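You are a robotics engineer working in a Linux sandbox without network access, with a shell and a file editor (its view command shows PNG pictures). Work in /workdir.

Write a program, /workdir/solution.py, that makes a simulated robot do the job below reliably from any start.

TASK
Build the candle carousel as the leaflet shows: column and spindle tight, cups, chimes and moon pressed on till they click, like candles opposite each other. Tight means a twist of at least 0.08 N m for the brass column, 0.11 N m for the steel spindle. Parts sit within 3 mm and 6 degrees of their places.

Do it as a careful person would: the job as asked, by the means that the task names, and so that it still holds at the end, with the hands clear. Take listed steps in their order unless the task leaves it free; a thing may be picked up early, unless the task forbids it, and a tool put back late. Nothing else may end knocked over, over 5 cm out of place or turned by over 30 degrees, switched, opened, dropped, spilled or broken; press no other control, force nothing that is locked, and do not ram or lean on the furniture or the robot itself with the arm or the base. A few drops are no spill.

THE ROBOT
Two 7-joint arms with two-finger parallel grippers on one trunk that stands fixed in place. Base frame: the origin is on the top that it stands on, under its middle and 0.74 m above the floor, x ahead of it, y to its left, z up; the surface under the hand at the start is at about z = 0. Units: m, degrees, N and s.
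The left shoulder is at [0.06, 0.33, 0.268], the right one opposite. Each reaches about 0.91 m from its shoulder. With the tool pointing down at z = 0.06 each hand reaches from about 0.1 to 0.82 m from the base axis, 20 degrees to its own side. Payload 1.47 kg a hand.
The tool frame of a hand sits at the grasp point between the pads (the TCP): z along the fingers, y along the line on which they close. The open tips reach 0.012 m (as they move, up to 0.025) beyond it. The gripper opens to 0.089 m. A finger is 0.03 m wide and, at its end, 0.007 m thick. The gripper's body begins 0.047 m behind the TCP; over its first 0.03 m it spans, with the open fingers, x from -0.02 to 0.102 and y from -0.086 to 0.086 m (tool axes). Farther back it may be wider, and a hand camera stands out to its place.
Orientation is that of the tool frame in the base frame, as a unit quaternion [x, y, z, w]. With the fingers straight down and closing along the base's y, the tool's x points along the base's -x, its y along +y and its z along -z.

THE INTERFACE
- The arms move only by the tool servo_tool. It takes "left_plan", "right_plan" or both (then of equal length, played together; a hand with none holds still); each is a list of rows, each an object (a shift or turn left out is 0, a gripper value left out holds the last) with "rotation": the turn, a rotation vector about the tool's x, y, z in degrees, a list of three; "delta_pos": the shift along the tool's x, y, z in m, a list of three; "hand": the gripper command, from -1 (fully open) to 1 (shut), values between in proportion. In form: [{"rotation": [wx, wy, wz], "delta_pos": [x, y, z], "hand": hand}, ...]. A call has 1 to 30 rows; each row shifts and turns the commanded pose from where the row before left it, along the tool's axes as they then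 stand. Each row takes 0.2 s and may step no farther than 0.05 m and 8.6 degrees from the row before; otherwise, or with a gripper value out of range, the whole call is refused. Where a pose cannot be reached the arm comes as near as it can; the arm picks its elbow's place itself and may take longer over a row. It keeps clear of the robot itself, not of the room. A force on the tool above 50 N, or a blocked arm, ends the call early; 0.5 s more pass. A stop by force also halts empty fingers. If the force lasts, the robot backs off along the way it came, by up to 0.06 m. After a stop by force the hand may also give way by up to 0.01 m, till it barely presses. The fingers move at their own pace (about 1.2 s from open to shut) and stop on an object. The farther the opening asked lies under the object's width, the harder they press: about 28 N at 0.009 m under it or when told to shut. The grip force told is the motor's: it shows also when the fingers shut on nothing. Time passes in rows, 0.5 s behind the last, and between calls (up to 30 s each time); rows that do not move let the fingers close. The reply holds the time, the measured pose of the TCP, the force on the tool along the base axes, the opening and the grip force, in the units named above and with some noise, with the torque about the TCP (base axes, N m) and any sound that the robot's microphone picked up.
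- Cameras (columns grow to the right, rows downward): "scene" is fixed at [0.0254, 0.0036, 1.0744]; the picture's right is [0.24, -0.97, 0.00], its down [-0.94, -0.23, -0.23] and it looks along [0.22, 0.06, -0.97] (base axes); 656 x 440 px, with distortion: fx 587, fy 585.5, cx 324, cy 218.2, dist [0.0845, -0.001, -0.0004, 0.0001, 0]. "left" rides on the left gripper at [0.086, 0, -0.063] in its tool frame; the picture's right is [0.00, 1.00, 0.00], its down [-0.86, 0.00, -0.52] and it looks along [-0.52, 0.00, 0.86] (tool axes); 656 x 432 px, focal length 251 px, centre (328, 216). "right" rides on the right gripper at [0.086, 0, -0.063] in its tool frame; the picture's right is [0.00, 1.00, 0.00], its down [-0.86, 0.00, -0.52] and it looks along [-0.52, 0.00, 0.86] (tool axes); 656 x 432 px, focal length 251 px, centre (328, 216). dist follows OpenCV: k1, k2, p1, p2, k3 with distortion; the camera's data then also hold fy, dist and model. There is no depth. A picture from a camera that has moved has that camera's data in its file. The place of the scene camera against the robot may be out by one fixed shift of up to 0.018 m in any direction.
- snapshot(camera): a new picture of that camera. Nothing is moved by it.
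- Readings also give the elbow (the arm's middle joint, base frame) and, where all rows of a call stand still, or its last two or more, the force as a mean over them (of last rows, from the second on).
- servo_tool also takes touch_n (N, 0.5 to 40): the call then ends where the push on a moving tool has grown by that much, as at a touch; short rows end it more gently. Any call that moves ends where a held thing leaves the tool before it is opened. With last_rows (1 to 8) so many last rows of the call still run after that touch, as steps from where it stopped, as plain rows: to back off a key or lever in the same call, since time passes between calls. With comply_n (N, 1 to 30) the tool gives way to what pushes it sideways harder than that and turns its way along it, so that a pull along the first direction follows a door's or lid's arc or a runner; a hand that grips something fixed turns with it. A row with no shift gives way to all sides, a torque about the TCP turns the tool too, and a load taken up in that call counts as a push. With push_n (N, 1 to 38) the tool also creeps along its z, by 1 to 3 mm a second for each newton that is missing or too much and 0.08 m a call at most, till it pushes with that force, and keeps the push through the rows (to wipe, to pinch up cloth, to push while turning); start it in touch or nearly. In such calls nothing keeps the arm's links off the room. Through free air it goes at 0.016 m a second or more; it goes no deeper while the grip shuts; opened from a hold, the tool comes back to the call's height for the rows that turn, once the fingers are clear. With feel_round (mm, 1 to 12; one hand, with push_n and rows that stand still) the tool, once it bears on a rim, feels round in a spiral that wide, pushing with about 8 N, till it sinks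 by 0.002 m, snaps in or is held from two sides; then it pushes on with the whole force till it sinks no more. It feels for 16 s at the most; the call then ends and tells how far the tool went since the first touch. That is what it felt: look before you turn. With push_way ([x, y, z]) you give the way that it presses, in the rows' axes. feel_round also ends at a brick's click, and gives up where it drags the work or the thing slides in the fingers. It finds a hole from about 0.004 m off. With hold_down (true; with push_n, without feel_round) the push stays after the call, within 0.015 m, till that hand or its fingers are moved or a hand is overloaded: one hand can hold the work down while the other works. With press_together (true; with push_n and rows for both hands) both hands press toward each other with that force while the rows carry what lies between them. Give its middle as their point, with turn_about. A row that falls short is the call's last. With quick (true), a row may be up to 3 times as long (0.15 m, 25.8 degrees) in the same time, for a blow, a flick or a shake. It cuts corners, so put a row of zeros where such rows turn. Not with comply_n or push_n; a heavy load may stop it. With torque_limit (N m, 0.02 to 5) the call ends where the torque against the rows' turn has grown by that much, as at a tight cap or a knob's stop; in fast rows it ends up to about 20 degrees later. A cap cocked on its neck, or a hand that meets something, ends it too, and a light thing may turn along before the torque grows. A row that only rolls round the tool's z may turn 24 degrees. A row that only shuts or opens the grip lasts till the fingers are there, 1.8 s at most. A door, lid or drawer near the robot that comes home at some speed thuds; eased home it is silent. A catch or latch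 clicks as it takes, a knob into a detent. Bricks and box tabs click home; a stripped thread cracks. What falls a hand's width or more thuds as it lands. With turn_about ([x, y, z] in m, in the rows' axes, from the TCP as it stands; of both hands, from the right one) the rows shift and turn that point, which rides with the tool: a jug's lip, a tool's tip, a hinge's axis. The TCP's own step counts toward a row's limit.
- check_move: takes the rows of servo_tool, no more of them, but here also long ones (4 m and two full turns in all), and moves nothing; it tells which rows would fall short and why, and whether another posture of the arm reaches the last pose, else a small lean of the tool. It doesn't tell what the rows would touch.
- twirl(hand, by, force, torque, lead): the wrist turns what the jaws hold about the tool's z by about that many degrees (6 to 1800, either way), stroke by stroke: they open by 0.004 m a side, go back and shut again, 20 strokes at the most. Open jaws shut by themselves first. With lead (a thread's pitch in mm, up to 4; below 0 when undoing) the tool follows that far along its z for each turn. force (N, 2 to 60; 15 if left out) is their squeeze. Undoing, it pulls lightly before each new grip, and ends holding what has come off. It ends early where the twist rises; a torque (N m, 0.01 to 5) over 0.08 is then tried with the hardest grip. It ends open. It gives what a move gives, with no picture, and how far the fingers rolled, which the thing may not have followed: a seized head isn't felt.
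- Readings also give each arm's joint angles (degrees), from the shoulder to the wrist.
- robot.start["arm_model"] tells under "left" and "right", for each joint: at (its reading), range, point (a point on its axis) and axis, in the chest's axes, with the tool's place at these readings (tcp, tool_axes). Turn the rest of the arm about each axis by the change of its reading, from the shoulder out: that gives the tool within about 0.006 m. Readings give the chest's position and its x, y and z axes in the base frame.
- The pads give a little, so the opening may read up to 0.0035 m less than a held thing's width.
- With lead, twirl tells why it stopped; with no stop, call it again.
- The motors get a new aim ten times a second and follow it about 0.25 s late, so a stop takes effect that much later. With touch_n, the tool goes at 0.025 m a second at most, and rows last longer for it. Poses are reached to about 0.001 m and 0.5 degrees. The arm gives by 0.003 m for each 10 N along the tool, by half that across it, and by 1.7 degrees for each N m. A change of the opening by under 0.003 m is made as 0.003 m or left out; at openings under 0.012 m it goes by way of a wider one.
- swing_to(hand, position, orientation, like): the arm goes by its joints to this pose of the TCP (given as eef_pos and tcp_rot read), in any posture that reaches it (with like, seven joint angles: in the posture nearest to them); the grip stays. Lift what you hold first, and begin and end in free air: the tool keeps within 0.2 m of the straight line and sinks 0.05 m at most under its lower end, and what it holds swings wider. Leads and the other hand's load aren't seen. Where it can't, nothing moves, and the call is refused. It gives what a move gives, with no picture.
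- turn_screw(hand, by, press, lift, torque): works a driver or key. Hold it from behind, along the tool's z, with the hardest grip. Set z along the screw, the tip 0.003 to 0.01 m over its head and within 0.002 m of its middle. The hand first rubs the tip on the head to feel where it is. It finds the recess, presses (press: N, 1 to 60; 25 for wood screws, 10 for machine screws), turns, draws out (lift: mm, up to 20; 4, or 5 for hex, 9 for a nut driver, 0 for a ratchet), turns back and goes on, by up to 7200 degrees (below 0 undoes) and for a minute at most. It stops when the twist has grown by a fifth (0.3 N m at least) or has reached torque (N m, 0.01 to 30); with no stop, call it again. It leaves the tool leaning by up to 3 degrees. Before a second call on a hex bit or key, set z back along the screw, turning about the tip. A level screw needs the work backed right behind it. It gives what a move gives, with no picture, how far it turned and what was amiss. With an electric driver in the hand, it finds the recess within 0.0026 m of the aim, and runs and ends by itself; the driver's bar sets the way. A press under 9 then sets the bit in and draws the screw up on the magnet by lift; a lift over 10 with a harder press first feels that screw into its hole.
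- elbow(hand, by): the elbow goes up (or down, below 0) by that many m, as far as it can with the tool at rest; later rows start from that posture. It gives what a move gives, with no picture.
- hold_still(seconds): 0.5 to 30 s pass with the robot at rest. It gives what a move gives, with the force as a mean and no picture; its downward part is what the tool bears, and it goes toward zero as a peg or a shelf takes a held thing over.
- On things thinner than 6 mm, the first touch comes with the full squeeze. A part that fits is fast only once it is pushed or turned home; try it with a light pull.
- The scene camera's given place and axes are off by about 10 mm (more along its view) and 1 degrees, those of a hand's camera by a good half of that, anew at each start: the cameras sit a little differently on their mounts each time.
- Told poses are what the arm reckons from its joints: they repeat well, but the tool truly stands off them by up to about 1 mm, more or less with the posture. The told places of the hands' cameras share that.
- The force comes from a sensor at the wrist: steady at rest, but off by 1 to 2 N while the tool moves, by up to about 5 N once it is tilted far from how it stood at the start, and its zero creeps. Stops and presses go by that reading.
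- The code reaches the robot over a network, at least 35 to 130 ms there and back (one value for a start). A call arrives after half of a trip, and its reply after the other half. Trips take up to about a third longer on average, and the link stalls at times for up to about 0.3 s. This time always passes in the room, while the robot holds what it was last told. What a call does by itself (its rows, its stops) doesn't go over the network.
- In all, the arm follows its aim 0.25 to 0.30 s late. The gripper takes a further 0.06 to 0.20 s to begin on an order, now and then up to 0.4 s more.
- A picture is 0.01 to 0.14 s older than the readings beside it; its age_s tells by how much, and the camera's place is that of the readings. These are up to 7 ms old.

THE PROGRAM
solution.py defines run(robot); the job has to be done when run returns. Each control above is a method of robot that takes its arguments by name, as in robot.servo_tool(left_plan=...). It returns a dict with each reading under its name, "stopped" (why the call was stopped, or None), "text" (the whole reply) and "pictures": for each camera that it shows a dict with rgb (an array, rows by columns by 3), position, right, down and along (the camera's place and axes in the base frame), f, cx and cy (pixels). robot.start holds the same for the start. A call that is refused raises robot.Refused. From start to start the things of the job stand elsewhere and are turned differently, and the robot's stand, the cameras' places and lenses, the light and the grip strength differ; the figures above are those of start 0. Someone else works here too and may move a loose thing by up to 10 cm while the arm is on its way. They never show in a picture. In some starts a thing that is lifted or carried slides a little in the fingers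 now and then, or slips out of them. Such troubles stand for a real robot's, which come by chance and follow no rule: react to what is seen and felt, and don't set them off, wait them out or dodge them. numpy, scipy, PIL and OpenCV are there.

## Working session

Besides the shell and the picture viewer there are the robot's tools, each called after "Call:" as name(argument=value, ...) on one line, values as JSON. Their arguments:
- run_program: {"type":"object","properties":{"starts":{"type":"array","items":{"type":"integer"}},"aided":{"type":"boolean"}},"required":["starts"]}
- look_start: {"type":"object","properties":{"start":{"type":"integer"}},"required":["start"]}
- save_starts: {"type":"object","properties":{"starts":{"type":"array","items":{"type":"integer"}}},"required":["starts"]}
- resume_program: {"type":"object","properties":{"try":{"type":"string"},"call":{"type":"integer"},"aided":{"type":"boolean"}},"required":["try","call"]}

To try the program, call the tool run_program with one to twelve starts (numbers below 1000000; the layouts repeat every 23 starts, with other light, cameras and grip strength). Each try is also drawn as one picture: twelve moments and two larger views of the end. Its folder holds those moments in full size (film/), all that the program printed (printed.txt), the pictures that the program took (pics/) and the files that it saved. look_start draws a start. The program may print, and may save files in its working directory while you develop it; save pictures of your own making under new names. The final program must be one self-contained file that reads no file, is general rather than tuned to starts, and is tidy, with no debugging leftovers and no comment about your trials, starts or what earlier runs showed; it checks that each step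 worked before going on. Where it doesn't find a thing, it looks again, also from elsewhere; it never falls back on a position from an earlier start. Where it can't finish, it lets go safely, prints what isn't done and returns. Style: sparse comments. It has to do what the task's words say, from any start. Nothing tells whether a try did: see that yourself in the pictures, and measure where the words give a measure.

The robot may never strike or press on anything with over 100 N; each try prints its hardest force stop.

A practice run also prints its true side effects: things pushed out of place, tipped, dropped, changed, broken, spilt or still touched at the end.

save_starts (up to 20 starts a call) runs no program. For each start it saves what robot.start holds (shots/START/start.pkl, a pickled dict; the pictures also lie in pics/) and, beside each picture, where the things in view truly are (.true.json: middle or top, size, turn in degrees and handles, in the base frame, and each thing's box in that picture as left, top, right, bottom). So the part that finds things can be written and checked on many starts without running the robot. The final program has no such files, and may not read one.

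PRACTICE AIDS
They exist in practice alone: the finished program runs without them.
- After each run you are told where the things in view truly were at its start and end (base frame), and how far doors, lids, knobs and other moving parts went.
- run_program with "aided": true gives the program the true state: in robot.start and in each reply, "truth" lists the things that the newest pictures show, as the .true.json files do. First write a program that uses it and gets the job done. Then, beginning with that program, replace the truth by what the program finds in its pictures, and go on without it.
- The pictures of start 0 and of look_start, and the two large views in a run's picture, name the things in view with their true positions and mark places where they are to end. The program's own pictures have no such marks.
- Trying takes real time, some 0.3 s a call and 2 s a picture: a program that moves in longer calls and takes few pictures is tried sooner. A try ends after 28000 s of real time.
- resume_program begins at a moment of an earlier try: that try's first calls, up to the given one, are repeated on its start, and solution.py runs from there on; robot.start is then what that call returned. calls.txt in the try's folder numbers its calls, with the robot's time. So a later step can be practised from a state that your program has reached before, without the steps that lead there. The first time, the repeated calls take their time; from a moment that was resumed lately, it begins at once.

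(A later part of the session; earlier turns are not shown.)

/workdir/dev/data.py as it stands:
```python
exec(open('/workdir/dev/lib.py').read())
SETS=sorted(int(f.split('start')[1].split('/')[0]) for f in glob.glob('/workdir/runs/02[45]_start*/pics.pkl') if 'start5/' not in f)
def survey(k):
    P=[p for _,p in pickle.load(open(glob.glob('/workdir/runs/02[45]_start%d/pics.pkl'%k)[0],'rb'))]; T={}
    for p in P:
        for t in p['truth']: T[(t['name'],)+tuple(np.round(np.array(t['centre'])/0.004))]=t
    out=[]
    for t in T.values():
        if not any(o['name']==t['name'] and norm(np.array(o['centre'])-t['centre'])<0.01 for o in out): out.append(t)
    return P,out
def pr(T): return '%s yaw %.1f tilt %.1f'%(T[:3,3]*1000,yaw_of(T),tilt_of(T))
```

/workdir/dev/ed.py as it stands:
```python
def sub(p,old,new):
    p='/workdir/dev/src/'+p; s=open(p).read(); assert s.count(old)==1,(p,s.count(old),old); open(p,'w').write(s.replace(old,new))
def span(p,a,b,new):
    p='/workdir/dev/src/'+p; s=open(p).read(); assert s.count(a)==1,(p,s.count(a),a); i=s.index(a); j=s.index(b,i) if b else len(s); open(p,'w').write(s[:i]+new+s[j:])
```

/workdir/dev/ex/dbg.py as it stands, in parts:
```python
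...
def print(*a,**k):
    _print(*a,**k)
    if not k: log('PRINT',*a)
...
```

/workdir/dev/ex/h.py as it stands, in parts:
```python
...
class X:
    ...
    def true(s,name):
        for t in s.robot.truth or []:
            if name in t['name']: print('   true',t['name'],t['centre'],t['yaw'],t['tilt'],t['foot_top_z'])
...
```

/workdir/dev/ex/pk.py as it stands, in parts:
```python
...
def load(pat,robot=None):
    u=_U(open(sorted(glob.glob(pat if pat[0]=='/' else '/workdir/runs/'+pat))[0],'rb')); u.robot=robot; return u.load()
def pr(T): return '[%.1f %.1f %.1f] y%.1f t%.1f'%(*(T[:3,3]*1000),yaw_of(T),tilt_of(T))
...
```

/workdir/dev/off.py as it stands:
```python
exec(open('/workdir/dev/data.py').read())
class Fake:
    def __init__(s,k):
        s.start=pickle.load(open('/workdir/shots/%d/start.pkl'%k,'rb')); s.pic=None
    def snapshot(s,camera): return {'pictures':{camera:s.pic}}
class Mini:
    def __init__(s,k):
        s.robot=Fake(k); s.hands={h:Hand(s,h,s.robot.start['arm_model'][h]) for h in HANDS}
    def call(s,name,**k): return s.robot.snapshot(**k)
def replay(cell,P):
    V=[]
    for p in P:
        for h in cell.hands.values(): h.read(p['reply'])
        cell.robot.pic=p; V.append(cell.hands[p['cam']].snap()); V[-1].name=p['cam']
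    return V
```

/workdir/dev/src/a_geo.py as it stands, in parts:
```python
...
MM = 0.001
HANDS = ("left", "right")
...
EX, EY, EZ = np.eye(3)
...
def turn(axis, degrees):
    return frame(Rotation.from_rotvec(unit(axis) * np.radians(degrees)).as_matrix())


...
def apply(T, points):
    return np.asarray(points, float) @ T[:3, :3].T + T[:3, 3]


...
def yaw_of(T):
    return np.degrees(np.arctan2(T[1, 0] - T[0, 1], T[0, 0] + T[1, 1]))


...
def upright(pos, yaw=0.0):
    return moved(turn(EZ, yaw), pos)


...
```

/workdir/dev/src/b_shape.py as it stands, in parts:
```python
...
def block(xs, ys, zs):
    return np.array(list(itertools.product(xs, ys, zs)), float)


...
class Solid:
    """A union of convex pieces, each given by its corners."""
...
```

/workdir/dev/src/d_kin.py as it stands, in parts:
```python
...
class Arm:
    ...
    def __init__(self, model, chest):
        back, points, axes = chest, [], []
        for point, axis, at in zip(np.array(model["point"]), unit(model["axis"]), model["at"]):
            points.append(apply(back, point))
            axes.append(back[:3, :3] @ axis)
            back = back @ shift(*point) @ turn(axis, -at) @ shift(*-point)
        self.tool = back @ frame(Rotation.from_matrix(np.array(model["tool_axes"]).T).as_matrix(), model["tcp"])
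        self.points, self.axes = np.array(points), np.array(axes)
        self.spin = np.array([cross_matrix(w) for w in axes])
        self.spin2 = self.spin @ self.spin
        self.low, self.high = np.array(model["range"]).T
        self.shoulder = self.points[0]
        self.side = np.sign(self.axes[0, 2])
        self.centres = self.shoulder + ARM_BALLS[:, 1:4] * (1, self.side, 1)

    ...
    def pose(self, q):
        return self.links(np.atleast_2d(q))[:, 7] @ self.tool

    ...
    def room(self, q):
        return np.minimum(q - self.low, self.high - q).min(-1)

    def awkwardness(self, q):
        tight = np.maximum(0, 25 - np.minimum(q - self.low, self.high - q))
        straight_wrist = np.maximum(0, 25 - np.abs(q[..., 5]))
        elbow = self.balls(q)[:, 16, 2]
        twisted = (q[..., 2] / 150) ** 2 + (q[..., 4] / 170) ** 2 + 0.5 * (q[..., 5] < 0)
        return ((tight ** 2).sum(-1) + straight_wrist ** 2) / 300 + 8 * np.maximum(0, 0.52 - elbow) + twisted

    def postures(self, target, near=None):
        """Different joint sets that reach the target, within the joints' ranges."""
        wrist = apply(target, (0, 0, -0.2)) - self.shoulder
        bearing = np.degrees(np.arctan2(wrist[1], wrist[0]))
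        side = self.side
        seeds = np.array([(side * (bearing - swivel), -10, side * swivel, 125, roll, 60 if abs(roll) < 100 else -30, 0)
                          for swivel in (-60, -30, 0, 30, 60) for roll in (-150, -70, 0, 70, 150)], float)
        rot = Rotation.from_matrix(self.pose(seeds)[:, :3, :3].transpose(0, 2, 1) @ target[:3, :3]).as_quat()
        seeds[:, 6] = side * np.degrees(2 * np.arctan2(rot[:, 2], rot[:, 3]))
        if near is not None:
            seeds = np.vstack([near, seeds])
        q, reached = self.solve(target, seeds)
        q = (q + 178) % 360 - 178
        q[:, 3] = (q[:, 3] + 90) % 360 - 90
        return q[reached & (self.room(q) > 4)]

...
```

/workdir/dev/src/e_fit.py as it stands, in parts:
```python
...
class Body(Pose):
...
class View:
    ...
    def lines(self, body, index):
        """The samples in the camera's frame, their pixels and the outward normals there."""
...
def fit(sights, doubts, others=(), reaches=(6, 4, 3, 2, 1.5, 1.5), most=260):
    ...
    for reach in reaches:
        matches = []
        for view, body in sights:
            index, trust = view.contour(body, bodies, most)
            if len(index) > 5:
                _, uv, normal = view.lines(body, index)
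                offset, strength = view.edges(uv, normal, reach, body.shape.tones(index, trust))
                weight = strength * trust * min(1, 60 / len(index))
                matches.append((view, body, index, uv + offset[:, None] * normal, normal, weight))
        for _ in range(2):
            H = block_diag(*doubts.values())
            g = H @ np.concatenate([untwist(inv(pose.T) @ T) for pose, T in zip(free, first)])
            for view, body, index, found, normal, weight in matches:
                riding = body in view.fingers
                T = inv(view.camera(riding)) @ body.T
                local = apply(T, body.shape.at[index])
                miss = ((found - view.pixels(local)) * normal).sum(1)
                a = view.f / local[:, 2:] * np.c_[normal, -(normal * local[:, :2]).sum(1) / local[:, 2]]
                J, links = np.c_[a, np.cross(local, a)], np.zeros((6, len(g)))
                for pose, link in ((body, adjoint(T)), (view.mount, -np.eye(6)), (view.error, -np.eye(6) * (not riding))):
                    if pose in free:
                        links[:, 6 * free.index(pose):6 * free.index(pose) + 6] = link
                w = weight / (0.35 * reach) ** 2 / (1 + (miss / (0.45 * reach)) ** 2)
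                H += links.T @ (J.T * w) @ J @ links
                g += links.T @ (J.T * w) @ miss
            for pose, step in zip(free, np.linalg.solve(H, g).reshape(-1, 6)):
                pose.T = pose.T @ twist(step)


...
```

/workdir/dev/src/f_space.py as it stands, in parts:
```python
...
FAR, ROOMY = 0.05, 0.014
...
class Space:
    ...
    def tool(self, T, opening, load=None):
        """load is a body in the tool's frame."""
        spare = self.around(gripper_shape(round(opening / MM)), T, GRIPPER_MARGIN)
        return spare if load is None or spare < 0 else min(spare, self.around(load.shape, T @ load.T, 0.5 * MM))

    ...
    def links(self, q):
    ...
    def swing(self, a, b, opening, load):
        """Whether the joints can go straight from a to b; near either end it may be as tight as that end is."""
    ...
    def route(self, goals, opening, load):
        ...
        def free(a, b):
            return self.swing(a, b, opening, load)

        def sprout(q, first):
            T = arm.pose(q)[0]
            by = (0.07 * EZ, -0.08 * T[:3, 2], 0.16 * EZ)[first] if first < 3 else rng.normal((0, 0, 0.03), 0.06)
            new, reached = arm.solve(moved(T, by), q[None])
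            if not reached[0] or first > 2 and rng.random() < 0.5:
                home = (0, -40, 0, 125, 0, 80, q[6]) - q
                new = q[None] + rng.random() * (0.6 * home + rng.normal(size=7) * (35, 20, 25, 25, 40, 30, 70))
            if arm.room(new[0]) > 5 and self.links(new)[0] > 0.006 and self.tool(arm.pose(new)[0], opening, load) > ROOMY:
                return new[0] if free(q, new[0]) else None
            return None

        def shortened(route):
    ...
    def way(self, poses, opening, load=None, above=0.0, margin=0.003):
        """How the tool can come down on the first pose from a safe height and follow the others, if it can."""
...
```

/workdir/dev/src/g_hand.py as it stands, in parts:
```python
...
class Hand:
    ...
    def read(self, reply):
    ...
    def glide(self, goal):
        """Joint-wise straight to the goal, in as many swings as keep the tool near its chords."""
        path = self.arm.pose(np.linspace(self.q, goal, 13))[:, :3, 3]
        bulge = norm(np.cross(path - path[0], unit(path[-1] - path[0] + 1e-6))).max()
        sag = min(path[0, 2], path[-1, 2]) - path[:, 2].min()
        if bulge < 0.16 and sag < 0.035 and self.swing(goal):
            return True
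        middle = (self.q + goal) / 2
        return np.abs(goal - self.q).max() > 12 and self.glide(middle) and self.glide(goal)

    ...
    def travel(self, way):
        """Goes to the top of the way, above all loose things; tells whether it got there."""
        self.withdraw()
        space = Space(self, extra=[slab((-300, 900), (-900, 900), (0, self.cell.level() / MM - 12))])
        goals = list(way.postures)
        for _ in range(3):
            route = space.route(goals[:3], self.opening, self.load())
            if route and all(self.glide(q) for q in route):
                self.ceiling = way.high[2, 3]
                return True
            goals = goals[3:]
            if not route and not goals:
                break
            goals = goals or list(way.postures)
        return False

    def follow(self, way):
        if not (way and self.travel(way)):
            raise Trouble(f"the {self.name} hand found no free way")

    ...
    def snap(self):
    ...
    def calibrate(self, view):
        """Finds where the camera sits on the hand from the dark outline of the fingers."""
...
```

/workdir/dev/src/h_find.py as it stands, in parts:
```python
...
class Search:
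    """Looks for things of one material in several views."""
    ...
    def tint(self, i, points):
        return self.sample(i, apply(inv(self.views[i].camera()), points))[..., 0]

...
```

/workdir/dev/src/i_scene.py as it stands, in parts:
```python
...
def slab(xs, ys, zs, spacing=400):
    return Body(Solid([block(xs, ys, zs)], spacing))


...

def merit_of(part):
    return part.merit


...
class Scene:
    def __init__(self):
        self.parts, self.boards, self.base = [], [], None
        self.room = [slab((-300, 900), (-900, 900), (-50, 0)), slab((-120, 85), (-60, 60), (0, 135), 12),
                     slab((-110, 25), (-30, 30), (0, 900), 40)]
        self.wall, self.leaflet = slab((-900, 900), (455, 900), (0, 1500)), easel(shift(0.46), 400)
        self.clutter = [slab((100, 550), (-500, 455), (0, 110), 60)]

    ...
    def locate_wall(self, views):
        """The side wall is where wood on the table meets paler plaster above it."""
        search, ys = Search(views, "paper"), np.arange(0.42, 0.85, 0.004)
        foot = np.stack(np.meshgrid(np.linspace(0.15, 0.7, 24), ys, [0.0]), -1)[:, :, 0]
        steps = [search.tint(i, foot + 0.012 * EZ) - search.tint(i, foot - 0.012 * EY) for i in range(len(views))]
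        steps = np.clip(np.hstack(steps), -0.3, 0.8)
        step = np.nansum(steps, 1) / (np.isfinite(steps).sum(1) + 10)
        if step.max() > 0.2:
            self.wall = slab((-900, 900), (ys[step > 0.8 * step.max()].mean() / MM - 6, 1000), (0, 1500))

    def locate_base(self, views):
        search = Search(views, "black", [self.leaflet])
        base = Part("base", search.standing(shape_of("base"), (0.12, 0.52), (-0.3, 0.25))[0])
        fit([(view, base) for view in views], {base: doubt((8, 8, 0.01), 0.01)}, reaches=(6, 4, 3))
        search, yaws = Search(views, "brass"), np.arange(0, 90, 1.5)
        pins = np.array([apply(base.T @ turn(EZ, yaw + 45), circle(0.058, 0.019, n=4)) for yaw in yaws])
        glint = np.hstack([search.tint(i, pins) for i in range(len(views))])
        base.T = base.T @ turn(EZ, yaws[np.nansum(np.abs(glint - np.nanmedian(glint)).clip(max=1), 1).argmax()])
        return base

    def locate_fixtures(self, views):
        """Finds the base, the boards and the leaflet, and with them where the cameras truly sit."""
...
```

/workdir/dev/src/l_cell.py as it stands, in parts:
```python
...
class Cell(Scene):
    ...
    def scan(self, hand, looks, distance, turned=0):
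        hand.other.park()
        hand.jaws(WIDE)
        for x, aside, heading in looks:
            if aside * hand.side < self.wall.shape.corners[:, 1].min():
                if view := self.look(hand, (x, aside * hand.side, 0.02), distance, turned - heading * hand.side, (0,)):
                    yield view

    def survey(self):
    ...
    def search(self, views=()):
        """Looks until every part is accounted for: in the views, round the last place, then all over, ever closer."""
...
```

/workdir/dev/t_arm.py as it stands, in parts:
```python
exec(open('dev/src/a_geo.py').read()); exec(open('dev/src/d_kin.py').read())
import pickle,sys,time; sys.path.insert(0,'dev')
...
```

```bash
cd /workdir && cat dev/ex/dbg.py dev/ex/pk.py dev/ev.py dev/ed.py dev/build.py; ls dev dev/ex runs | head -120
```

```text
np.set_printoptions(precision=1,suppress=True,linewidth=200)
os.makedirs('raw',exist_ok=True); os.makedirs('ev',exist_ok=True)
_LOG=open('log.txt','w',buffering=1); _R=None
def log(*a): print('#%d t%.0f'%(_R.n,_R.t),*a,file=_LOG)
_print=print
def print(*a,**k):
    _print(*a,**k)
    if not k: log('PRINT',*a)
class Rec:
    def __init__(s,robot): s.r=robot; s.Refused=robot.Refused; s.start=robot.start; s.n=0; s.t=robot.start.get('time',0); s.last=robot.start; s.truth=robot.start.get('truth'); s.seen=set()
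    def __getattr__(s,name):
        def f(**k):
            try: r=getattr(s.r,name)(**k)
            except s.r.Refused as e:
                log('REFUSED',name,k.get('hand'),str(e)[:70],np.round(k.get('like',0)),'from',np.round(s.last.get(k.get('hand','')+'_joint angles',0))); raise
            s.n+=1; s.t=r.get('time',s.t)
            if name not in s.seen: s.seen.add(name); log('keys',name,list(r.keys()))
            if name=='snapshot':
                s.truth=r.get('truth'); s.file=os.path.abspath('raw/%04d.png'%s.n); cv2.imwrite(s.file,r['pictures'][k['camera']]['rgb'][:,:,::-1],[cv2.IMWRITE_PNG_COMPRESSION,1]); log('  . snap',k['camera'])
            else:
                s.last=r; h=k.get('hand') or ('left' if 'left_plan' in k else 'right')
                extra=[l for l in r['text'].split('\n') if l and not l.startswith(('left_','right_','time','chest')) and 'joints allow' not in l]
                e=' | '.join(extra).replace('the force on the tool changed by as much as was asked','TOUCH').replace("the commanded pose now lies on the row's line, as far along as the tool got",'').replace('the commanded pose is now the measured one','=')
                q=np.array(r[h+'_joint angles'])
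                log('  .',name[:5],h[0],np.array(r[h+'_eef_pos'])*1000,'F',np.array(r.get(h+'_mean force',r[h+'_contact_force'])),'Mz %.2f'%r[h+'_moment'][2],'o %.1f'%(r[h+'_opening']*1000),
                    ('q %s off %.0f'%(q.round().astype(int),np.abs(q-k['like']).max()) if 'like' in k else ''),*(['!!',e[:300]] if e else []))
            return r
        return f
NAMES={'bar':'bell bar','hub':'hub','base':'base'}
def true_of(part):
    ts=[t for t in (_R.truth or []) if (part.kind.split()[0] in t['name'])]
    if not ts: return ''
    t=min(ts,key=lambda t:norm(np.array(t['centre'])-part.middle())); return 'TRUE d%s y%s t%s'%((part.middle()-t['centre'])*1000,t['yaw'],t['tilt'])
_vi=View.__init__
def _init(s,p,m): _vi(s,p,m); _FILES[id(s.rgb)]=_R.file
View.__init__=_init
def traced(cls,name,after=None,keep=False):
    f=getattr(cls,name)
    def g(s,*a,**k):
        if keep: dump((s,a,k),'ev/%04d_%s.pkl'%(_R.n,name))
        brief=[getattr(x,'name',None) or getattr(x,'kind',None) or (x if isinstance(x,str) else '') for x in (s,*a)]
        log('>',name,*filter(None,brief)); c=time.process_time()
        try: r=f(s,*a,**k)
        except Trouble as e: log('< %s TROUBLE'%name,e); raise
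        c=time.process_time()-c
        if after: log('<',name,after(r,s,*a,**k),'cpu %.1f'%c if c>1 else '')
        return r
    setattr(cls,name,g)
def _parts(s): return ''.join('\n      %s %s m%.2f %s'%(p.kind,pr(p.T),p.merit,true_of(p)) for p in s.parts)
traced(Cell,'survey',lambda r,s:'wall %.3f missing %s'%(s.wall.shape.corners[:,1].min(),s.missing())+_parts(s))
traced(Cell,'search',lambda r,s,*a:s.missing())
traced(Scene,'identify',lambda r,s,v:'%d views, missing %s'%(len(v),s.missing()),True)
traced(Scene,'locate_fixtures',lambda r,s,v:r,True)
traced(Cell,'inspect',lambda r,s,p:'%d views m%.2f'%(len(r[1]),p.merit)+(' -> %s m%.2f moved %s %s'%(pr(r[0].T),r[0].merit,dv(p.T,r[0].T),true_of(r[0])) if r[0] else ' GONE'))
traced(Cell,'fetch',lambda r,s,k:r and r.name,True)
traced(Cell,'pick',lambda r,s,h,p,v,g,*a:'grasp %s w%.1f fam %s lean %.0f'%(g.centre*1000,g.width*1000,g.family,tilt_of(h.T@inv(DOWN))),True)
for _n in ('hand_over','set_down','drag','bring','place','recheck','find_carousel','recover','screw','approach'): traced(Cell,_n,None,_n in('place','hand_over'))
traced(Cell,'check_carousel',lambda r,s,v:'%s %s %.2f/%.2f'%(r,pr(s.base.T),*rating(v,s.base,s.solids())),True)
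traced(Cell,'measure',lambda r,s,h,v,host=None,e=():'%.2f slid %s'%(r,dv(inv(h.grasp.T),h.grip))+(' host %s %.2f'%(pr(host.T),rating([*v,*e],host,s.solids())[0]) if host else ''),True)
traced(Cell,'insert',lambda r,s,h,host,seat,o:'%s left %s'%(r,(h.tool[:3,3]-(host.T@seat@inv(h.grip))[:3,3])*1000),True)
traced(Cell,'sits',lambda r,s,p,v:'%s %s %.2f %s'%(r,pr(p.T),rating(v,p,s.solids())[0],true_of(p)),True)
_travel=Hand.travel
def _tr(s,way):
    c=time.process_time(); r=_travel(s,way)
    if not r or time.process_time()-c>3: log('travel',s.name,r,'cpu %.1f'%(time.process_time()-c))
    return r
Hand.travel=_tr
_run=run
RESUME=STOP=None
def run(robot):
    global _R
    _R=Rec(robot); t=time.time(); cells=[]; init=Cell.__init__
    def made(s,r):
        if RESUME:
            c,a,k=load(RESUME,_R); s.__dict__.update(c.__dict__)
            for h in s.hands.values(): h.cell=s; h.aim=None
            s.call('hold_still',seconds=0.5); Cell.survey=lambda s:None
        else: init(s,r)
        if STOP:
            old=Cell.fetch; Cell.fetch=lambda s,kind:old(s,kind) if kind!=STOP else 1/0
        cells.append(s)
    Cell.__init__=made
    try: _run(_R)
    except Exception as e: print('ERR',repr(e),[(f.name,f.lineno) for f in traceback.extract_tb(e.__traceback__) if f.name not in 'fg'][-6:])
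    print('end: unfitted',len(cells[0].unfitted()),'calls',_R.n,'t %.0f wall %.0f cpu %.0f'%(_R.t,time.time()-t,time.process_time()))
import pickle,io,os,time,traceback,glob
_G=globals(); _KEYS={}
def _keyed(name):
    f=_G[name]
    def g(*a,**k):
        r=f(*a,**k); _KEYS[id(r)]=(name,a,k); return r
    _G[name]=g
_keyed('shape_of'); _keyed('gripper_shape')
class _P(pickle.Pickler):
    def persistent_id(s,o):
        if isinstance(o,type) and _G.get(o.__name__) is o and o.__module__==Cell.__module__: return ('class',o.__name__)
        if id(o) in _KEYS and isinstance(o,Solid): return ('call',)+_KEYS[id(o)]
        if type(o).__name__=='Rec': return ('robot',)
        if isinstance(o,np.ndarray) and o.ndim==3 and o.shape[0]>400 and id(o) in _FILES: return ('rgb',_FILES[id(o)])
_FILES={}
class _U(pickle.Unpickler):
    robot=None; cache={}
    def persistent_load(s,p):
        if p[0]=='class': return _G[p[1]]
        if p[0]=='call': return _G[p[1]](*p[2],**p[3])
        if p[0]=='robot': return s.robot
        if p[0]=='rgb':
            a=cv2.GaussianBlur(cv2.imread(p[1])[:,:,::-1].astype(np.float32),(0,0),0.6); _FILES[id(a)]=p[1]; return a
def dump(o,f):
    with open(f,'wb') as h: _P(h,4).dump(o)
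def load(pat,robot=None):
    u=_U(open(sorted(glob.glob(pat if pat[0]=='/' else '/workdir/runs/'+pat))[0],'rb')); u.robot=robot; return u.load()
def pr(T): return '[%.1f %.1f %.1f] y%.1f t%.1f'%(*(T[:3,3]*1000),yaw_of(T),tilt_of(T))
def dv(A,B): return '[%.1f %.1f %.1f | %.1f %.1f %.1f]'%tuple(untwist(inv(A)@B)*np.r_[[1000]*3,[57.3]*3])
def overlay(view,bodies,others=(),centre=None,half=70,scale=3):
    c=view.project(bodies[0].middle()) if centre is None else np.array(centre,float)
    o=np.round(np.clip(c,0,view.size)-half); M=np.array([[scale,0,-o[0]*scale],[0,scale,-o[1]*scale]],float)
    im=cv2.warpAffine(view.rgb[:,:,::-1].copy(),M,(int(2*half*scale),)*2,flags=cv2.INTER_CUBIC)
    im=(255*np.clip(im/255,0,1)**0.8).astype(np.uint8)
    for b in bodies:
        idx,outer=view.contour(b,list(others)+list(bodies),200)
        if len(idx)==0: continue
        _,uv,n=view.lines(b,idx)
        for p,k in zip((uv-o)*scale,outer>0.5): cv2.circle(im,(int(p[0]*8),int(p[1]*8)),7,(255,0,0) if k else (0,160,0),-1,cv2.LINE_AA,3)
    return cv2.rotate(im,cv2.ROTATE_180)
exec(open('/workdir/dev/lib.py').read())
exec(open('/workdir/dev/ex/pk.py').read())
def out(ims,cols=4): sheet(ims,'/workdir/dev/v/a.png',cols=cols)
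def sub(p,old,new):
    p='/workdir/dev/src/'+p; s=open(p).read(); assert s.count(old)==1,(p,s.count(old),old); open(p,'w').write(s.replace(old,new))
def span(p,a,b,new):
    p='/workdir/dev/src/'+p; s=open(p).read(); assert s.count(a)==1,(p,s.count(a),a); i=s.index(a); j=s.index(b,i) if b else len(s); open(p,'w').write(s[:i]+new+s[j:])
import glob,sys
src=''.join(open(f).read() for f in sorted(glob.glob('/workdir/dev/src/*.py')))
for n in sys.argv[1:]: src+='\n\n'+(n+'\n' if '=' in n else open('/workdir/dev/ex/%s.py'%n).read())
compile(src,'solution.py','exec'); open('/workdir/solution.py','w').write(src); print(len(src.splitlines()),'lines')
dev:
ba0.py
ba1.py
ba2.py
build.py
data.py
det.sh
diag.py
dims.py
ed.py
ev.py
ex
exlib.py
lib.py
mdbg.py
mock.py
mock.sh
off.py
p0.pkl
sheet.py
show.py
src
src_old
sv.py
t1.py
t2.py
t3.py
t_arm.py
t_c.py
t_col.py
t_det.py
t_fix.py
t_kin.py
t_m.py
t_p.py
t_r.py
v
vdet.py
vdet2.py

dev/ex:
dbg.py
e1.py
e2.py
h.py
pk.py

runs:
002_start1
004_start0
005_start0
006_start0
007_start0
008_start0
009_start0
010_start0
011_start0
012_start0
013_start0
014_start0
015_start0
016_start0
017_start0
018_start0
019_start0
020_start0
021_start0
022_start0
023_start0
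024_start0
024_start1
024_start2
024_start3
025_start10
025_start13
025_start14
025_start16
025_start17
025_start19
025_start20
025_start22
025_start4
025_start5
025_start6
025_start7
026_start10
026_start2
026_start7
```

```bash
cd /workdir && grep -v '  \. ' runs/026_start7/log.txt | cut -c1-220 | head -90
```

```text
#0 t0 > survey
#1 t0 keys snapshot ['stopped', 'text', 'taken', 'truth', 'pictures']
#3 t2 keys swing_to ['stopped', 'text', 'time', 'left_eef_pos', 'left_tcp_rot', 'left_contact_force', 'left_moment', 'left_opening', 'left_gripper_force', 'left_joint angles', 'left_elbow', 'right_eef_pos', 'right_tcp_ro
#42 t72 > locate_fixtures
#42 t72 < locate_fixtures True cpu 2.3
#42 t72 > search
#42 t72 > identify
#42 t72 < identify 18 views, missing ['vane', 'white candle'] cpu 36.9
#42 t72 > inspect spindle
#44 t104 keys servo_tool ['stopped', 'text', 'time', 'left_eef_pos', 'left_tcp_rot', 'left_contact_force', 'left_moment', 'left_opening', 'left_gripper_force', 'left_joint angles', 'left_elbow', 'right_eef_pos', 'right_t
#51 t113 < inspect 2 views m0.53 -> [270.3 260.9 8.0] y-106.8 t1.4 m0.58 moved [-0.3 0.3 1.5 | 0.6 -0.1 -13.4]  
#62 t128 > identify
#62 t128 < identify 4 views, missing ['vane'] cpu 5.7
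#83 t166 > identify
#83 t166 < identify 9 views, missing ['vane'] cpu 7.2
#106 t209 > identify
#106 t209 < identify 9 views, missing [] cpu 6.1
#106 t209 > inspect vane
#119 t234 < inspect 2 views m0.46 GONE cpu 1.1
#154 t312 > identify
#154 t312 < identify 14 views, missing ['vane'] cpu 7.3
#187 t399 > identify
#187 t399 < identify 14 views, missing [] cpu 5.8
#187 t399 > inspect vane
#201 t428 < inspect 2 views m0.63 -> [52.1 -226.1 2.7] y60.2 t89.9 m0.62 moved [-0.4 0.3 0.6 | 0.3 -0.1 1.5] TRUE d[-0.8  0.6 -1.5] y70.0 t90 cpu 1.5
#201 t428 < search [] cpu 77.9
#201 t428 < survey wall 0.658 missing []
      base [286.8 82.4 -0.3] y85.8 t0.0 m0.00 TRUE d[-0.2  0.4  0.3] y-94.0 t0
      cup [204.5 341.1 17.2] y140.9 t0.5 m0.70 TRUE d[-0.5  0.  -1.1] y-90.0 t0
      cup [274.3 341.2 17.3] y-106.0 t0.7 m0.72 TRUE d[-0.7  0.  -1. ] y-90.0 t0
      hub [362.7 -152.7 18.2] y-77.2 t0.3 m0.73 TRUE d[-0.3  0.2 -0.2] y157.0 t0
      column [379.4 261.4 6.5] y149.4 t0.1 m0.69 
      moon [451.1 -192.4 26.1] y-86.1 t96.1 m0.70 
      cup [344.4 341.3 17.1] y25.6 t1.0 m0.66 TRUE d[-0.7  0.  -1.1] y-90.0 t0
      cup [414.5 341.4 16.0] y13.0 t0.3 m0.66 TRUE d[-0.5  0.3 -2.2] y-90.0 t0
      chime [264.9 -118.6 17.3] y-109.5 t1.4 m0.90 
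      chime [289.9 -178.6 17.1] y166.6 t1.1 m0.87 
      purple candle [204.2 416.0 2.8] y166.6 t0.3 m0.80 TRUE d[-0.6 -0.2  5.5] y-90.0 t0
      purple candle [344.3 415.9 2.8] y135.0 t0.1 m0.82 TRUE d[-0.6 -0.1  5.5] y-90.0 t0
      bar [179.1 -81.8 15.1] y-55.6 t20.2 m0.78 TRUE d[-0.1  0.3 -0.6] y-54.0 t21
      vane [141.9 -182.7 12.3] y-1.9 t30.1 m0.74 TRUE d[ 0.   0.4 -1. ] y-2.0 t29
      vane [310.2 -238.4 20.1] y-90.2 t2.2 m0.77 TRUE d[0.2 0.3 5.5] y-90.0 t3
      vane [368.4 -238.4 19.8] y-90.3 t1.7 m0.79 TRUE d[0.2 0.3 5.3] y-90.0 t3
      vane [425.5 -238.4 19.8] y-89.6 t3.3 m0.77 TRUE d[-0.   0.3  5.3] y-90.0 t3
      white candle [413.7 415.6 2.9] y129.3 t0.5 m0.75 TRUE d[-0.9 -0.1  5.5] y-90.0 t0
      spindle [270.3 260.9 8.0] y-106.8 t1.4 m0.58 
      white candle [318.7 505.3 27.8] y8.4 t94.9 m0.67 TRUE d[ 57.4  41.7 -30.4] y-90.0 t0
      vane [52.1 -226.1 2.7] y60.2 t89.9 m0.62 TRUE d[-0.8  0.6 -1.5] y70.0 t90 cpu 82.3
#201 t428 > fetch column
#201 t428 > inspect column
#209 t442 < inspect 2 views m0.69 -> [379.4 261.4 8.0] y148.0 t0.3 m0.60 moved [0.1 -0.1 1.6 | 0.1 0.5 -1.5] TRUE d[-0.8  0.6  4.3] y-90.0 t0 
#209 t442 > pick left column
#214 t448 > approach left column
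#220 t456 > measure left
#220 t456 < measure 0.77 slid [-0.4 -1.7 -0.9 | -0.3 0.4 -0.1] 
#220 t456 < pick grasp [ 0.  0. 62.] w17.7 fam (0, -1) lean 1 
#220 t456 < fetch left cpu 1.0
#220 t456 > place left
#220 t456 > bring left
#222 t458 > check_carousel
#222 t458 < check_carousel True [287.0 83.0 -0.3] y85.7 t0.0 0.80/1.00 
#222 t458 > measure left base
#222 t458 < measure 0.83 slid [-0.4 -1.7 -1.1 | 0.1 0.5 -0.2] host [287.0 82.9 -0.2] y85.7 t0.0 0.80 
#224 t460 > measure left base
#224 t460 < measure 0.83 slid [-0.4 -1.9 -1.3 | 0.2 0.4 -0.2] host [286.9 83.6 -0.4] y85.7 t0.2 0.81 
#224 t460 > insert left base
#226 t465 < insert True left [0.4 1.4 2.6] 
#226 t465 > screw left column
#271 t546 > sits column
#271 t546 < sits True [286.8 83.6 13.6] y85.7 t0.2 0.54 TRUE d[ 0.8  1.4 -1.1] y-92.0 t0 
#271 t546 > fetch bar
#271 t546 > inspect bar
#281 t563 < inspect 2 views m0.78 -> [179.2 -82.3 15.3] y-55.6 t20.1 m0.66 moved [0.5 -0.1 -0.0 | 0.2 -0.0 -0.1] TRUE d[ 0.1 -0.2 -0.4] y-54.0 t21 
#281 t563 > pick right bar
#288 t574 > approach right bar
#294 t581 > measure right
#294 t581 < measure 0.76 slid [-0.7 0.0 0.8 | 0.0 0.2 0.0] 
#294 t581 < pick grasp [0.  0.  7.5] w17.6 fam (0, 1) lean 20 
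#294 t581 < fetch right cpu 1.4
#294 t581 > place right
#294 t581 > bring right
#296 t583 > check_carousel
#296 t583 < check_carousel True [286.4 81.3 -0.2] y86.1 t0.2 0.89/1.00 
#296 t583 > measure right column
#296 t583 < measure 0.73 slid [-0.9 -0.0 0.9 | -0.2 0.5 -0.0] host [286.4 81.4 14.0] y86.2 t0.3 0.89 
#298 t584 > measure right column
#298 t584 < measure 0.73 slid [-1.1 -0.1 1.1 | -0.6 0.7 -0.0] host [286.3 81.6 13.9] y86.2 t0.3 0.86 
#298 t584 > insert right column
#306 t598 < insert True left [0.3 0.5 0.9] 
#310 t601 > sits bar
```

```bash
cd /workdir && cat dev/lib.py | head -60; cat dev/t_det.py; cat dev/det.sh; cat dev/mock.sh; wc -l dev/mock.py; python3 - <<'E'
import json,glob,numpy as np
for k in range(23):
    f=glob.glob(f'/workdir/shots/{k}/pics/*scene.true.json')
    if not f: continue
    t=json.load(open(f[0])); t=t if isinstance(t,list) else t.get('things',t)
    print(k,[(x['name'][:8],x['yaw']) for x in t if 'candle' in x['name'] or 'leaf' in x['name'] or 'board' in x['name']][:5])
E
```

```text
import glob,pickle,sys,time,json
for _f in sorted(glob.glob('/workdir/dev/src/*.py')): exec(compile(open(_f).read(),_f,'exec'))
sys.path.insert(0,'/workdir/dev')
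from sheet import sheet
np.set_printoptions(precision=2,suppress=True,linewidth=200)
def draw(view,bodies,centre=None,half=60,scale=4,others=(),gamma=1.0,rot=True):
    c=view.project(apply(bodies[0].T,bodies[0].shape.middle)) if centre is None else np.array(centre,float)
    half=np.broadcast_to(half,2)
    o=np.round(c-half); M=np.array([[scale,0,-o[0]*scale],[0,scale,-o[1]*scale]],float)
    im=cv2.warpAffine(view.rgb[:,:,::-1].copy(),M,(int(2*half[0]*scale),int(2*half[1]*scale)),flags=cv2.INTER_CUBIC)
    im=(255*np.clip(im/255,0,1)**gamma).astype(np.uint8)
    for b in bodies:
        idx,outer=view.contour(b,list(others)+list(bodies),500)
        if len(idx)==0: continue
        _,uv,n=view.lines(b,idx)
        for p,k in zip((uv-o)*scale,outer>0.5):
            if scale>2: cv2.circle(im,(int(p[0]*8),int(p[1]*8)),8,(255,0,0) if k else (0,160,0),-1,cv2.LINE_AA,3)
            elif 0<=p[0]<im.shape[1]-1 and 0<=p[1]<im.shape[0]-1: im[int(p[1]+.5),int(p[0]+.5)]=(255,0,0) if k else (0,200,0)
    return cv2.rotate(im,cv2.ROTATE_180) if rot else im
exec(open('/workdir/dev/off.py').read())
NAME={'bell bar':'bar','rotor hub':'hub','rotor vane':'vane','candle cup':'cup','brass column':'column','steel spindle':'spindle','copper chime':'chime','purple spell candle':'purple candle','white spell candle':'white candle','carousel base':'base'}
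def compare(parts,T):
    out=[]; used=set()
    for t in T:
        kind=NAME.get(t['name'],'moon'); c=[p for p in parts if p.kind==kind]
        p=min(c,key=lambda p:norm(p.middle()-t['centre']),default=None)
        if p is None or norm(p.middle()-t['centre'])>0.02: out.append('MISS %s %s'%(kind,np.array(t['centre'])*1000)); continue
        used.add(p); d=(apply(p.T,shape_of(kind).middle)-t['centre'])*1000
        if norm(d)>(3 if kind!='vane' else 5) or abs(tilt_of(p.T)-t['tilt'])>6: out.append('%s d%s tilt %.0f/%d m%.2f'%(kind,d.round(1),tilt_of(p.T),t['tilt'],getattr(p,'merit',0)))
    out+=['extra %s %s tilt %.0f m%.2f'%(p.kind,(p.middle()*1000).round(),tilt_of(p.T),p.merit) for p in parts if p not in used and not (p.kind in('moon','chime','column','spindle') and p.merit>0.6)]
    return out
if __name__=='__main__':
  for k in eval(sys.argv[1]):
    c=Mini(k); P,T=survey(k); V=replay(c,P); t=time.process_time(); s=Scene()
    for h in HANDS: c.hands[h].calibrate([v for v in V if v.name==h][0])
    ok=s.locate_fixtures(V); s.locate_wall(V); t1=time.process_time()
    s.identify(V); print(k,ok,'base',(s.base.T[:2,3]-T[0]['centre'][:2])*1000,'t %.1f'%(time.process_time()-t1),'missing',s.missing(),'|'.join(compare(s.parts,T)),'minmerit',sorted((round(float(p.merit),2),p.kind) for p in s.parts[1:])[:2])
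    pickle.dump(([(p.kind,p.T) for p in s.parts],[b.T for b in s.boards],s.leaflet.T,s.wall.shape.corners[:,1].min()),open('/workdir/dev/v/det%d.pkl'%k,'wb'))
export OMP_NUM_THREADS=1 OPENBLAS_NUM_THREADS=1; cd /workdir
(python3 dev/t_det.py "SETS[:8]" > /tmp/a.txt 2>&1 & python3 dev/t_det.py "SETS[8:]" > /tmp/b.txt 2>&1; wait); cat /tmp/a.txt /tmp/b.txt | grep -v ratings | cut -c1-420
export OMP_NUM_THREADS=1; cd /workdir; (python3 dev/mock.py "${1:-[0,1,2,3,4,6,7]}" > /tmp/a.txt 2>&1 & python3 dev/mock.py "${2:-[10,13,14,16,17,19,20,22]}" > /tmp/b.txt 2>&1; wait); cat /tmp/a.txt /tmp/b.txt | grep -v '^GAVE' | uniq -c | sed -e 's/chi\/r chi\/r cup\/l cup\/l cup\/l cup\/l pur\/l pur\/l whi\/l whi\/l/../; s/survey\[9, 8\] col\/l roll... //; s/spi\/l roll... //' | cut -c1-260
78 dev/mock.py
0 [('purple s', -90.0), ('white sp', -90.0), ('purple s', -90.0), ('white sp', -90.0), ('candle c', -90.0)]
1 [('purple s', -88.0), ('white sp', -88.0), ('purple s', -88.0), ('white sp', -88.0), ('candle c', -88.0)]
2 [('purple s', -87.0), ('white sp', -87.0), ('purple s', -87.0), ('white sp', -87.0), ('candle c', -87.0)]
3 [('purple s', -90.0), ('white sp', -90.0), ('purple s', -90.0), ('white sp', -90.0), ('candle c', -90.0)]
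4 [('purple s', -90.0), ('white sp', -90.0), ('candle c', -90.0), ('candle c', -90.0), ('candle c', -90.0)]
5 [('purple s', -90.0), ('white sp', -90.0), ('purple s', -90.0), ('white sp', -90.0), ('candle c', -90.0)]
6 [('purple s', -90.0), ('white sp', -90.0), ('purple s', -90.0), ('white sp', -90.0), ('candle c', -90.0)]
7 [('white sp', -90.0), ('purple s', -90.0), ('white sp', -90.0), ('candle c', -90.0), ('candle c', -90.0)]
8 [('purple s', -90.0), ('white sp', -90.0), ('purple s', -90.0), ('white sp', -90.0), ('candle c', -90.0)]
9 [('purple s', -90.0), ('white sp', -90.0), ('purple s', -90.0), ('white sp', -90.0), ('candle c', -90.0)]
10 [('purple s', -90.0), ('white sp', -90.0), ('purple s', -90.0), ('white sp', -90.0), ('candle c', -90.0)]
11 [('white sp', -90.0), ('purple s', -90.0), ('white sp', -90.0), ('candle c', -90.0), ('candle c', -90.0)]
12 [('purple s', -90.0), ('white sp', -90.0), ('purple s', -90.0), ('white sp', -90.0), ('candle c', -90.0)]
13 [('white sp', -90.0), ('purple s', -90.0), ('white sp', -90.0), ('candle c', -90.0), ('candle c', -90.0)]
14 [('purple s', -88.0), ('white sp', -88.0), ('purple s', -88.0), ('white sp', -88.0), ('candle c', -88.0)]
15 [('purple s', -90.0), ('white sp', -90.0), ('purple s', -90.0), ('white sp', -90.0), ('candle c', -90.0)]
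16 [('purple s', -90.0), ('white sp', -90.0), ('purple s', -90.0), ('white sp', -90.0), ('candle c', -90.0)]
17 [('purple s', -90.0), ('white sp', -90.0), ('purple s', -90.0), ('white sp', -90.0), ('candle c', -90.0)]
18 [('purple s', -86.0), ('white sp', -86.0), ('purple s', -86.0), ('white sp', -86.0), ('candle c', -86.0)]
19 [('purple s', -91.0), ('white sp', -91.0), ('purple s', -91.0), ('white sp', -91.0), ('candle c', -91.0)]
20 [('purple s', -91.0), ('white sp', -91.0), ('purple s', -91.0), ('white sp', -91.0), ('candle c', -91.0)]
21 [('purple s', -90.0), ('white sp', -90.0), ('purple s', -90.0), ('white sp', -90.0), ('candle c', -90.0)]
22 [('purple s', -90.0), ('white sp', -90.0), ('purple s', -90.0), ('white sp', -90.0), ('candle c', -90.0)]
```

```bash
cd /workdir && cat dev/off.py && cat dev/mock.py
```

```text
exec(open('/workdir/dev/data.py').read())
class Fake:
    def __init__(s,k):
        s.start=pickle.load(open('/workdir/shots/%d/start.pkl'%k,'rb')); s.pic=None
    def snapshot(s,camera): return {'pictures':{camera:s.pic}}
class Mini:
    def __init__(s,k):
        s.robot=Fake(k); s.hands={h:Hand(s,h,s.robot.start['arm_model'][h]) for h in HANDS}
    def call(s,name,**k): return s.robot.snapshot(**k)
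def replay(cell,P):
    V=[]
    for p in P:
        for h in cell.hands.values(): h.read(p['reply'])
        cell.robot.pic=p; V.append(cell.hands[p['cam']].snap()); V[-1].name=p['cam']
    return V
exec(open('/workdir/dev/lib.py').read())
class Refused(Exception): pass
class Bot:
    Refused=Refused
    def __init__(s,k):
        s.start=pickle.load(open('/workdir/shots/%d/start.pkl'%k,'rb')); s.t=0; s.n=0
        s.arm={h:Arm(s.start['arm_model'][h],shift(*s.start['chest position'])) for h in HANDS}
        s.q={h:np.array(s.start[h+'_joint angles'],float) for h in HANDS}; s.o={h:WIDE for h in HANDS}; s.aim={h:s.arm[h].pose(s.q[h])[0] for h in HANDS}; s.width=0
    def reply(s):
        r={'stopped':None}; s.n+=1
        for h in HANDS:
            T=s.arm[h].pose(s.q[h])[0]
            r.update({h+'_joint angles':s.q[h],h+'_opening':s.o[h],h+'_tcp_rot':Rotation.from_matrix(T[:3,:3]).as_quat(),h+'_eef_pos':T[:3,3],h+'_moment':np.zeros(3),h+'_contact_force':np.zeros(3)})
        return r
    def swing_to(s,hand,position,like,orientation):
        s.t+=0.8+np.abs(s.q[hand]-like).max()/45; s.q[hand]=np.array(like); s.aim[hand]=s.arm[hand].pose(s.q[hand])[0]; return s.reply()
    def snapshot(s,camera): s.t+=0.8; return s.reply()
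    def servo_tool(s,left_plan=None,right_plan=None,**k):
        h='left' if left_plan else 'right'; s.t+=0.5
        for row in left_plan or right_plan:
            s.t+=0.2
            if 'hand' in row: s.o[h]=max((1-row['hand'])/2*WIDE,s.width if row['hand']==1 else 0); s.t+=1
            s.aim[h]=s.aim[h]@twist(np.r_[row.get('delta_pos',[0,0,0]),np.radians(row.get('rotation',[0,0,0]))])
            q,ok=s.arm[h].solve(s.aim[h],s.q[h][None]); s.q[h]=q[0]
            if not ok[0] or s.arm[h].room(q[0])<0: print('   !! unreachable',h,q[0])
        return s.reply()
class V:
    def __init__(s,h): s.e=apply(h.T,h.camera[:3,3]); s.error=Pose(); s.screens=[]
    def eye(s): return s.e
def _snap(h): h.cell.call('snapshot',camera=h.name); return V(h)
Hand.snap=_snap
fit=lambda *a,**k:None
rating=lambda *a,**k:(0.8,1)
_close=Hand.close_on
def close_on(h,part,g): h.cell.robot.width=g.width; _close(h,part,g)
Hand.close_on=close_on
VERB=len(sys.argv)>2
class M(Cell):
    def survey(s):
        parts,boards,leaf,wall=pickle.load(open('/workdir/dev/v/det%d.pkl'%s.k,'rb'))
        if VERB or 1:
            n=[len(list(s.scan(h,SURVEY,0.27))) for h in (s.hands['right'],s.hands['left'])]; s.out=['survey%s'%n]
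        s.wall=slab((-900,900),(wall*1000,1000),(0,1500)); s.leaflet=easel(leaf,213); s.clutter=[]
        s.boards=[Body(Solid([block((-145, 145), (-120, 120), (0, 18))], 12),T) for T in boards]
        s.parts=[Part(k,T) for k,T in parts]; s.base=s.parts[0]
        if s.k==13: s.parts=[p for p in s.parts if p.T[1,3]>-0.5]
        for kind in s.missing():
            if kind=='spindle': s.parts.append(Part(kind,moved(s.loose('column')[0].T,(0.065,0,0))))
            elif kind=='vane': s.parts.append(Part(kind,upright((0.018,-0.204,0.003),40)@turn(EX,90)))
            else: s.parts.append(Part(kind,upright((0.407,0.434,0.004) if s.k==16 else (0.465,0.216,0.004))))
    def inspect(s,part):
        views=s.look_round(part.skin(24),0.12+part.shape.radius,2,[part])
        if len(views)<2: s.out.append('views%d'%len(views))
        return part,views
    def look(s,hand,*a,**k):
        v=super().look(hand,*a,**k)
        if v is None and s.base: s.out.append('nolook(%s)'%hand.name[0])
        return v
    def hand_over(s,g):
        super().hand_over(g); s.out.append('HO%s'%(g.other.held.T[:3,3]*100).round().astype(int))
        if VERB: print('   handover',g.other.held.T[:3,3],g.grasp.centre,g.other.grasp.family)
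        return g.other
    def insert(s,hand,host,seat,offsets):
        hand.line(host.T@seat@inv(hand.grip)); sp=Space(hand,[hand.held]).tool(hand.T,hand.grasp.loose)
        s.out.append('%s/%s'%(hand.held.kind[:3],hand.name[0])+(str(hand.grasp.family[0]) if hand.held.kind in('vane','bar') else '')+('(%.1f)'%(sp*1000) if sp<0.001 else ''))
        if VERB: print(hand.held.kind,hand.name,hand.grasp.family,'q',hand.q.round(),'spare %.1f'%(sp*1000),'t %.0f cpu %.0f'%(s.robot.t,time.process_time()))
        return True
    def screw(s,hand,part,axis):
        hand.let_go(); hand.roll(hand.free_roll(-1)); a=hand.free_roll(1); s.out.append('roll%.0f'%a); hand.roll(a)
    def drag(s,hand,part,tool,by,way):
        super().drag(hand,part,tool,by,way); part.T=moved(part.T,by); s.out.append('DRAG(%s %s tilt %.0f)'%(hand.name[0],(by*1000).round(),tilt_of(tool@inv(DOWN))))
    def set_down(s,hand):
        p=hand.held; super().set_down(hand); p.T=moved(p.T,-hovering(p.shape,p.T[None],s.floor)[0]*EZ); s.out.append('DOWN(%s tilt %.0f)'%((p.middle()*100).round(),tilt_of(p.T)))
for k in eval(sys.argv[1]):
    c=M(Bot(k)); c.k=k; t=time.process_time()
    try: c.build()
    except Trouble as e: print('GAVE UP',e)
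    print(k,' '.join(c.out),'| t %.0f calls %d cpu %.0f'%(c.robot.t,c.robot.n,time.process_time()-t))
```

```bash
cd /workdir && python3 - <<'E'
exec(open('/workdir/dev/ed.py').read())
# --- fit: nuisance dilation
sub('e_fit.py',"matches.append((view, body, index, uv + offset[:, None] * normal, normal, weight))","matches.append((view, body, index, uv + offset[:, None] * normal, normal, weight, trust > 0.5))")
sub('e_fit.py',"for view, body, index, found, normal, weight in matches:","for view, body, index, found, normal, weight, outer in matches:")
sub('e_fit.py',"""                H += links.T @ (J.T * w) @ J @ links
                g += links.T @ (J.T * w) @ miss
""","""                # An outline may look a little wider or narrower than it is, which tells nothing of its distance.
                swell, blur = w * outer, 0.35 + 0.15 * MM * view.f / local[:, 2].mean()
                weighted = links.T @ (J.T * w - np.outer(swell @ J, swell) / (swell.sum() + blur ** -2))
                H += weighted @ J @ links
                g += weighted @ miss
""")
# --- wrist
sub('d_kin.py','''        self.low, self.high = np.array(model["range"]).T
''','''        self.low, self.high = np.array(model["range"], float).T
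        self.low[5] = 4  # the wrist is never bent backward
''')
sub('d_kin.py','''        straight_wrist = np.maximum(0, 25 - np.abs(q[..., 5]))
''','')
sub('d_kin.py',''' + (q[..., 4] / 170) ** 2 + 0.5 * (q[..., 5] < 0)
        return ((tight ** 2).sum(-1) + straight_wrist ** 2) / 300 +''',''' + (q[..., 4] / 170) ** 2
        return (tight ** 2).sum(-1) / 300 +''')
sub('d_kin.py',"125, roll, 60 if abs(roll) < 100 else -30, 0)","125, roll, 60, 0)")
sub('d_kin.py',"for roll in (-150, -70, 0, 70, 150)]","for roll in (-130, -65, 0, 65, 130)]")
sub('f_space.py','''            if arm.room(new[0]) > 5 and self.links(new)[0] > 0.006 and self.tool(arm.pose(new)[0], opening, load) > ROOMY:
                return new[0] if free(q, new[0]) else None
            return None
''','''            T = arm.pose(new)[0]
            tame = first < 3 or arm.room(new[0]) > 12 and T[2, 3] < 0.58 and T[2, 2] < 0.3 and abs(new[0, 2]) < 100
            if tame and arm.room(new[0]) > 5 and self.links(new)[0] > 0.006 and self.tool(T, opening, load) > ROOMY:
                return new[0] if free(q, new[0]) else None
            return None
''')
sub('g_hand.py','''        if bulge < 0.16 and sag < 0.035 and self.swing(goal):
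            return True
''','''        if bulge < 0.16 and sag < 0.035 and self.swing(goal):
            return np.abs(goal - self.q).max() < 20
''')
span('g_hand.py',"        goals = list(way.postures)\n","    def follow(self, way):",'''        for goals in (way.postures[:3], way.postures[3:6], way.postures[:3]):
            route = len(goals) and space.route(goals, self.opening, self.load())
            if route and all(self.glide(q) for q in route):
                self.ceiling = way.high[2, 3]
                return True
        return False

''')
# --- wall
sub('i_scene.py','''def merit_of(part):''','''def side_wall(y, yaw):
    wedge = [apply(turn(EZ, unsure), block((-1300, 500), (0, 500), (0, 1500))) for unsure in (-0.8, 0.8)]
    return Body(Solid(wedge, 400), upright((0.4, y, 0), yaw))


def merit_of(part):''')
sub('i_scene.py',"slab((-900, 900), (455, 900), (0, 1500)), easel","side_wall(0.458, 0), easel")
span('i_scene.py','        search, ys = Search(views, "paper"), np.arange(0.42, 0.85, 0.004)',"    def locate_base",'''        search, lines = Search(views, "paper"), np.array(list(itertools.product(np.arange(0.42, 0.85, 0.003), np.arange(-6, 6.1, 0.5))))
        xs = np.linspace(0.05, 0.7, 28)
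        ys = lines[:, :1] + np.tan(np.radians(lines[:, 1:])) * (xs - 0.4)
        foot = np.stack([xs + 0 * ys, ys, 0 * ys], -1)
        steps = [search.tint(i, foot + gap * EZ) - search.tint(i, foot - gap * EY) for i in range(len(views)) for gap in (0.005, 0.014)]
        steps = np.clip(np.hstack(steps), -0.3, 0.8)
        step = np.nansum(steps, 1) / (np.isfinite(steps).sum(1) + 20)
        if step.max() > 0.2:
            y, yaw = lines[step > 0.9 * step.max()].mean(0)
            self.wall = side_wall(y - 0.005, yaw_of(self.boards[0].T) if self.boards else yaw)

''')
sub('i_scene.py',"self.wall.shape.corners[:, 1].min()","self.wall.T[1, 3]")
sub('l_cell.py',"self.wall.shape.corners[:, 1].min()","self.wall.T[1, 3]")
E
cat > dev/t_w.py <<'E'
exec(open('/workdir/dev/off.py').read())
for k in SETS:
    c=Mini(k); P,T=survey(k); V=replay(c,P); s=Scene()
    for h in HANDS: c.hands[h].calibrate([v for v in V if v.name==h][0])
    st=c.robot.start; V0=[]
    for h in HANDS:
        for hh in c.hands.values(): hh.read(st)
        c.robot.pic=st['pictures'][h]; V0.append(c.hands[h].snap())
    o=[]
    s.locate_wall(V0); o.append(pr(s.wall.T) if 0 else '%.0f/%.1f'%(s.wall.T[1,3]*1000,yaw_of(s.wall.T)))
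    L=[v for v in V if v.name=='left']
    for i in (1,3,5): s.locate_wall(L[:i][-4:]); o.append('%.0f/%.1f'%(s.wall.T[1,3]*1000,yaw_of(s.wall.T)))
    ok=s.locate_fixtures(V); s.locate_wall(V); o.append('%.0f/%.1f'%(s.wall.T[1,3]*1000,yaw_of(s.wall.T)))
    print(k,ok,o,[t['yaw']+90 for t in T if 'candle' in t['name'] and t['tilt']==0][:1],(s.base.T[:2,3]-T[0]['centre'][:2])*1000)
E
OMP_NUM_THREADS=1 python3 dev/t_w.py
```

```text
0 True ['664/-0.2', '664/-0.2', '664/-0.2', '658/-0.5', '657/-0.0'] [0.0] [-0.21 -0.38]
1 True ['611/-0.7', '611/-0.7', '611/-0.7', '609/-0.3', '608/2.0'] [2.0] [-0.32 -0.21]
2 True ['514/-0.2', '514/-0.2', '514/-0.2', '514/-0.0', '512/2.8'] [3.0] [ 0.16 -0.83]
3 True ['611/-0.4', '611/-0.4', '611/-0.4', '610/-0.5', '609/0.0'] [0.0] [-0.04  0.04]
4 True ['666/-0.1', '666/-0.1', '666/-0.1', '661/-0.0', '658/0.1'] [0.0] [-0.18 -0.13]
6 True ['616/-0.5', '616/-0.5', '616/-0.5', '613/-0.5', '610/-0.4'] [0.0] [-0.36 -0.05]
7 True ['665/-0.2', '665/-0.2', '665/-0.2', '661/-0.4', '657/0.1'] [0.0] [-0.17  0.19]
10 True ['516/0.5', '516/0.5', '516/0.5', '517/0.5', '512/0.1'] [0.0] [0.32 0.75]
13 True ['465/-0.4', '465/-0.4', '466/-0.3', '466/-0.3', '459/-0.0'] [0.0] [-0.25  0.14]
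14 True ['510/-0.8', '510/-0.8', '510/-0.8', '512/-0.2', '511/1.6'] [2.0] [0.04 0.08]
16 True ['660/-0.6', '660/-0.6', '660/-0.6', '655/-0.4', '657/0.2'] [0.0] [-0.5  -0.25]
17 True ['513/-0.2', '513/-0.2', '513/-0.2', '514/-0.1', '512/0.0'] [0.0] [-0.47 -0.14]
19 True ['614/-0.1', '614/-0.1', '614/-0.1', '613/-0.1', '610/-1.4'] [-1.0] [-0.02  0.08]
20 True ['464/-0.3', '464/-0.3', '464/0.0', '464/0.0', '463/-1.5'] [-1.0] [-0.28 -0.07]
22 True ['609/-0.3', '609/-0.3', '609/-0.3', '609/-0.3', '610/0.0'] [0.0] [-0.51 -0.64]
```

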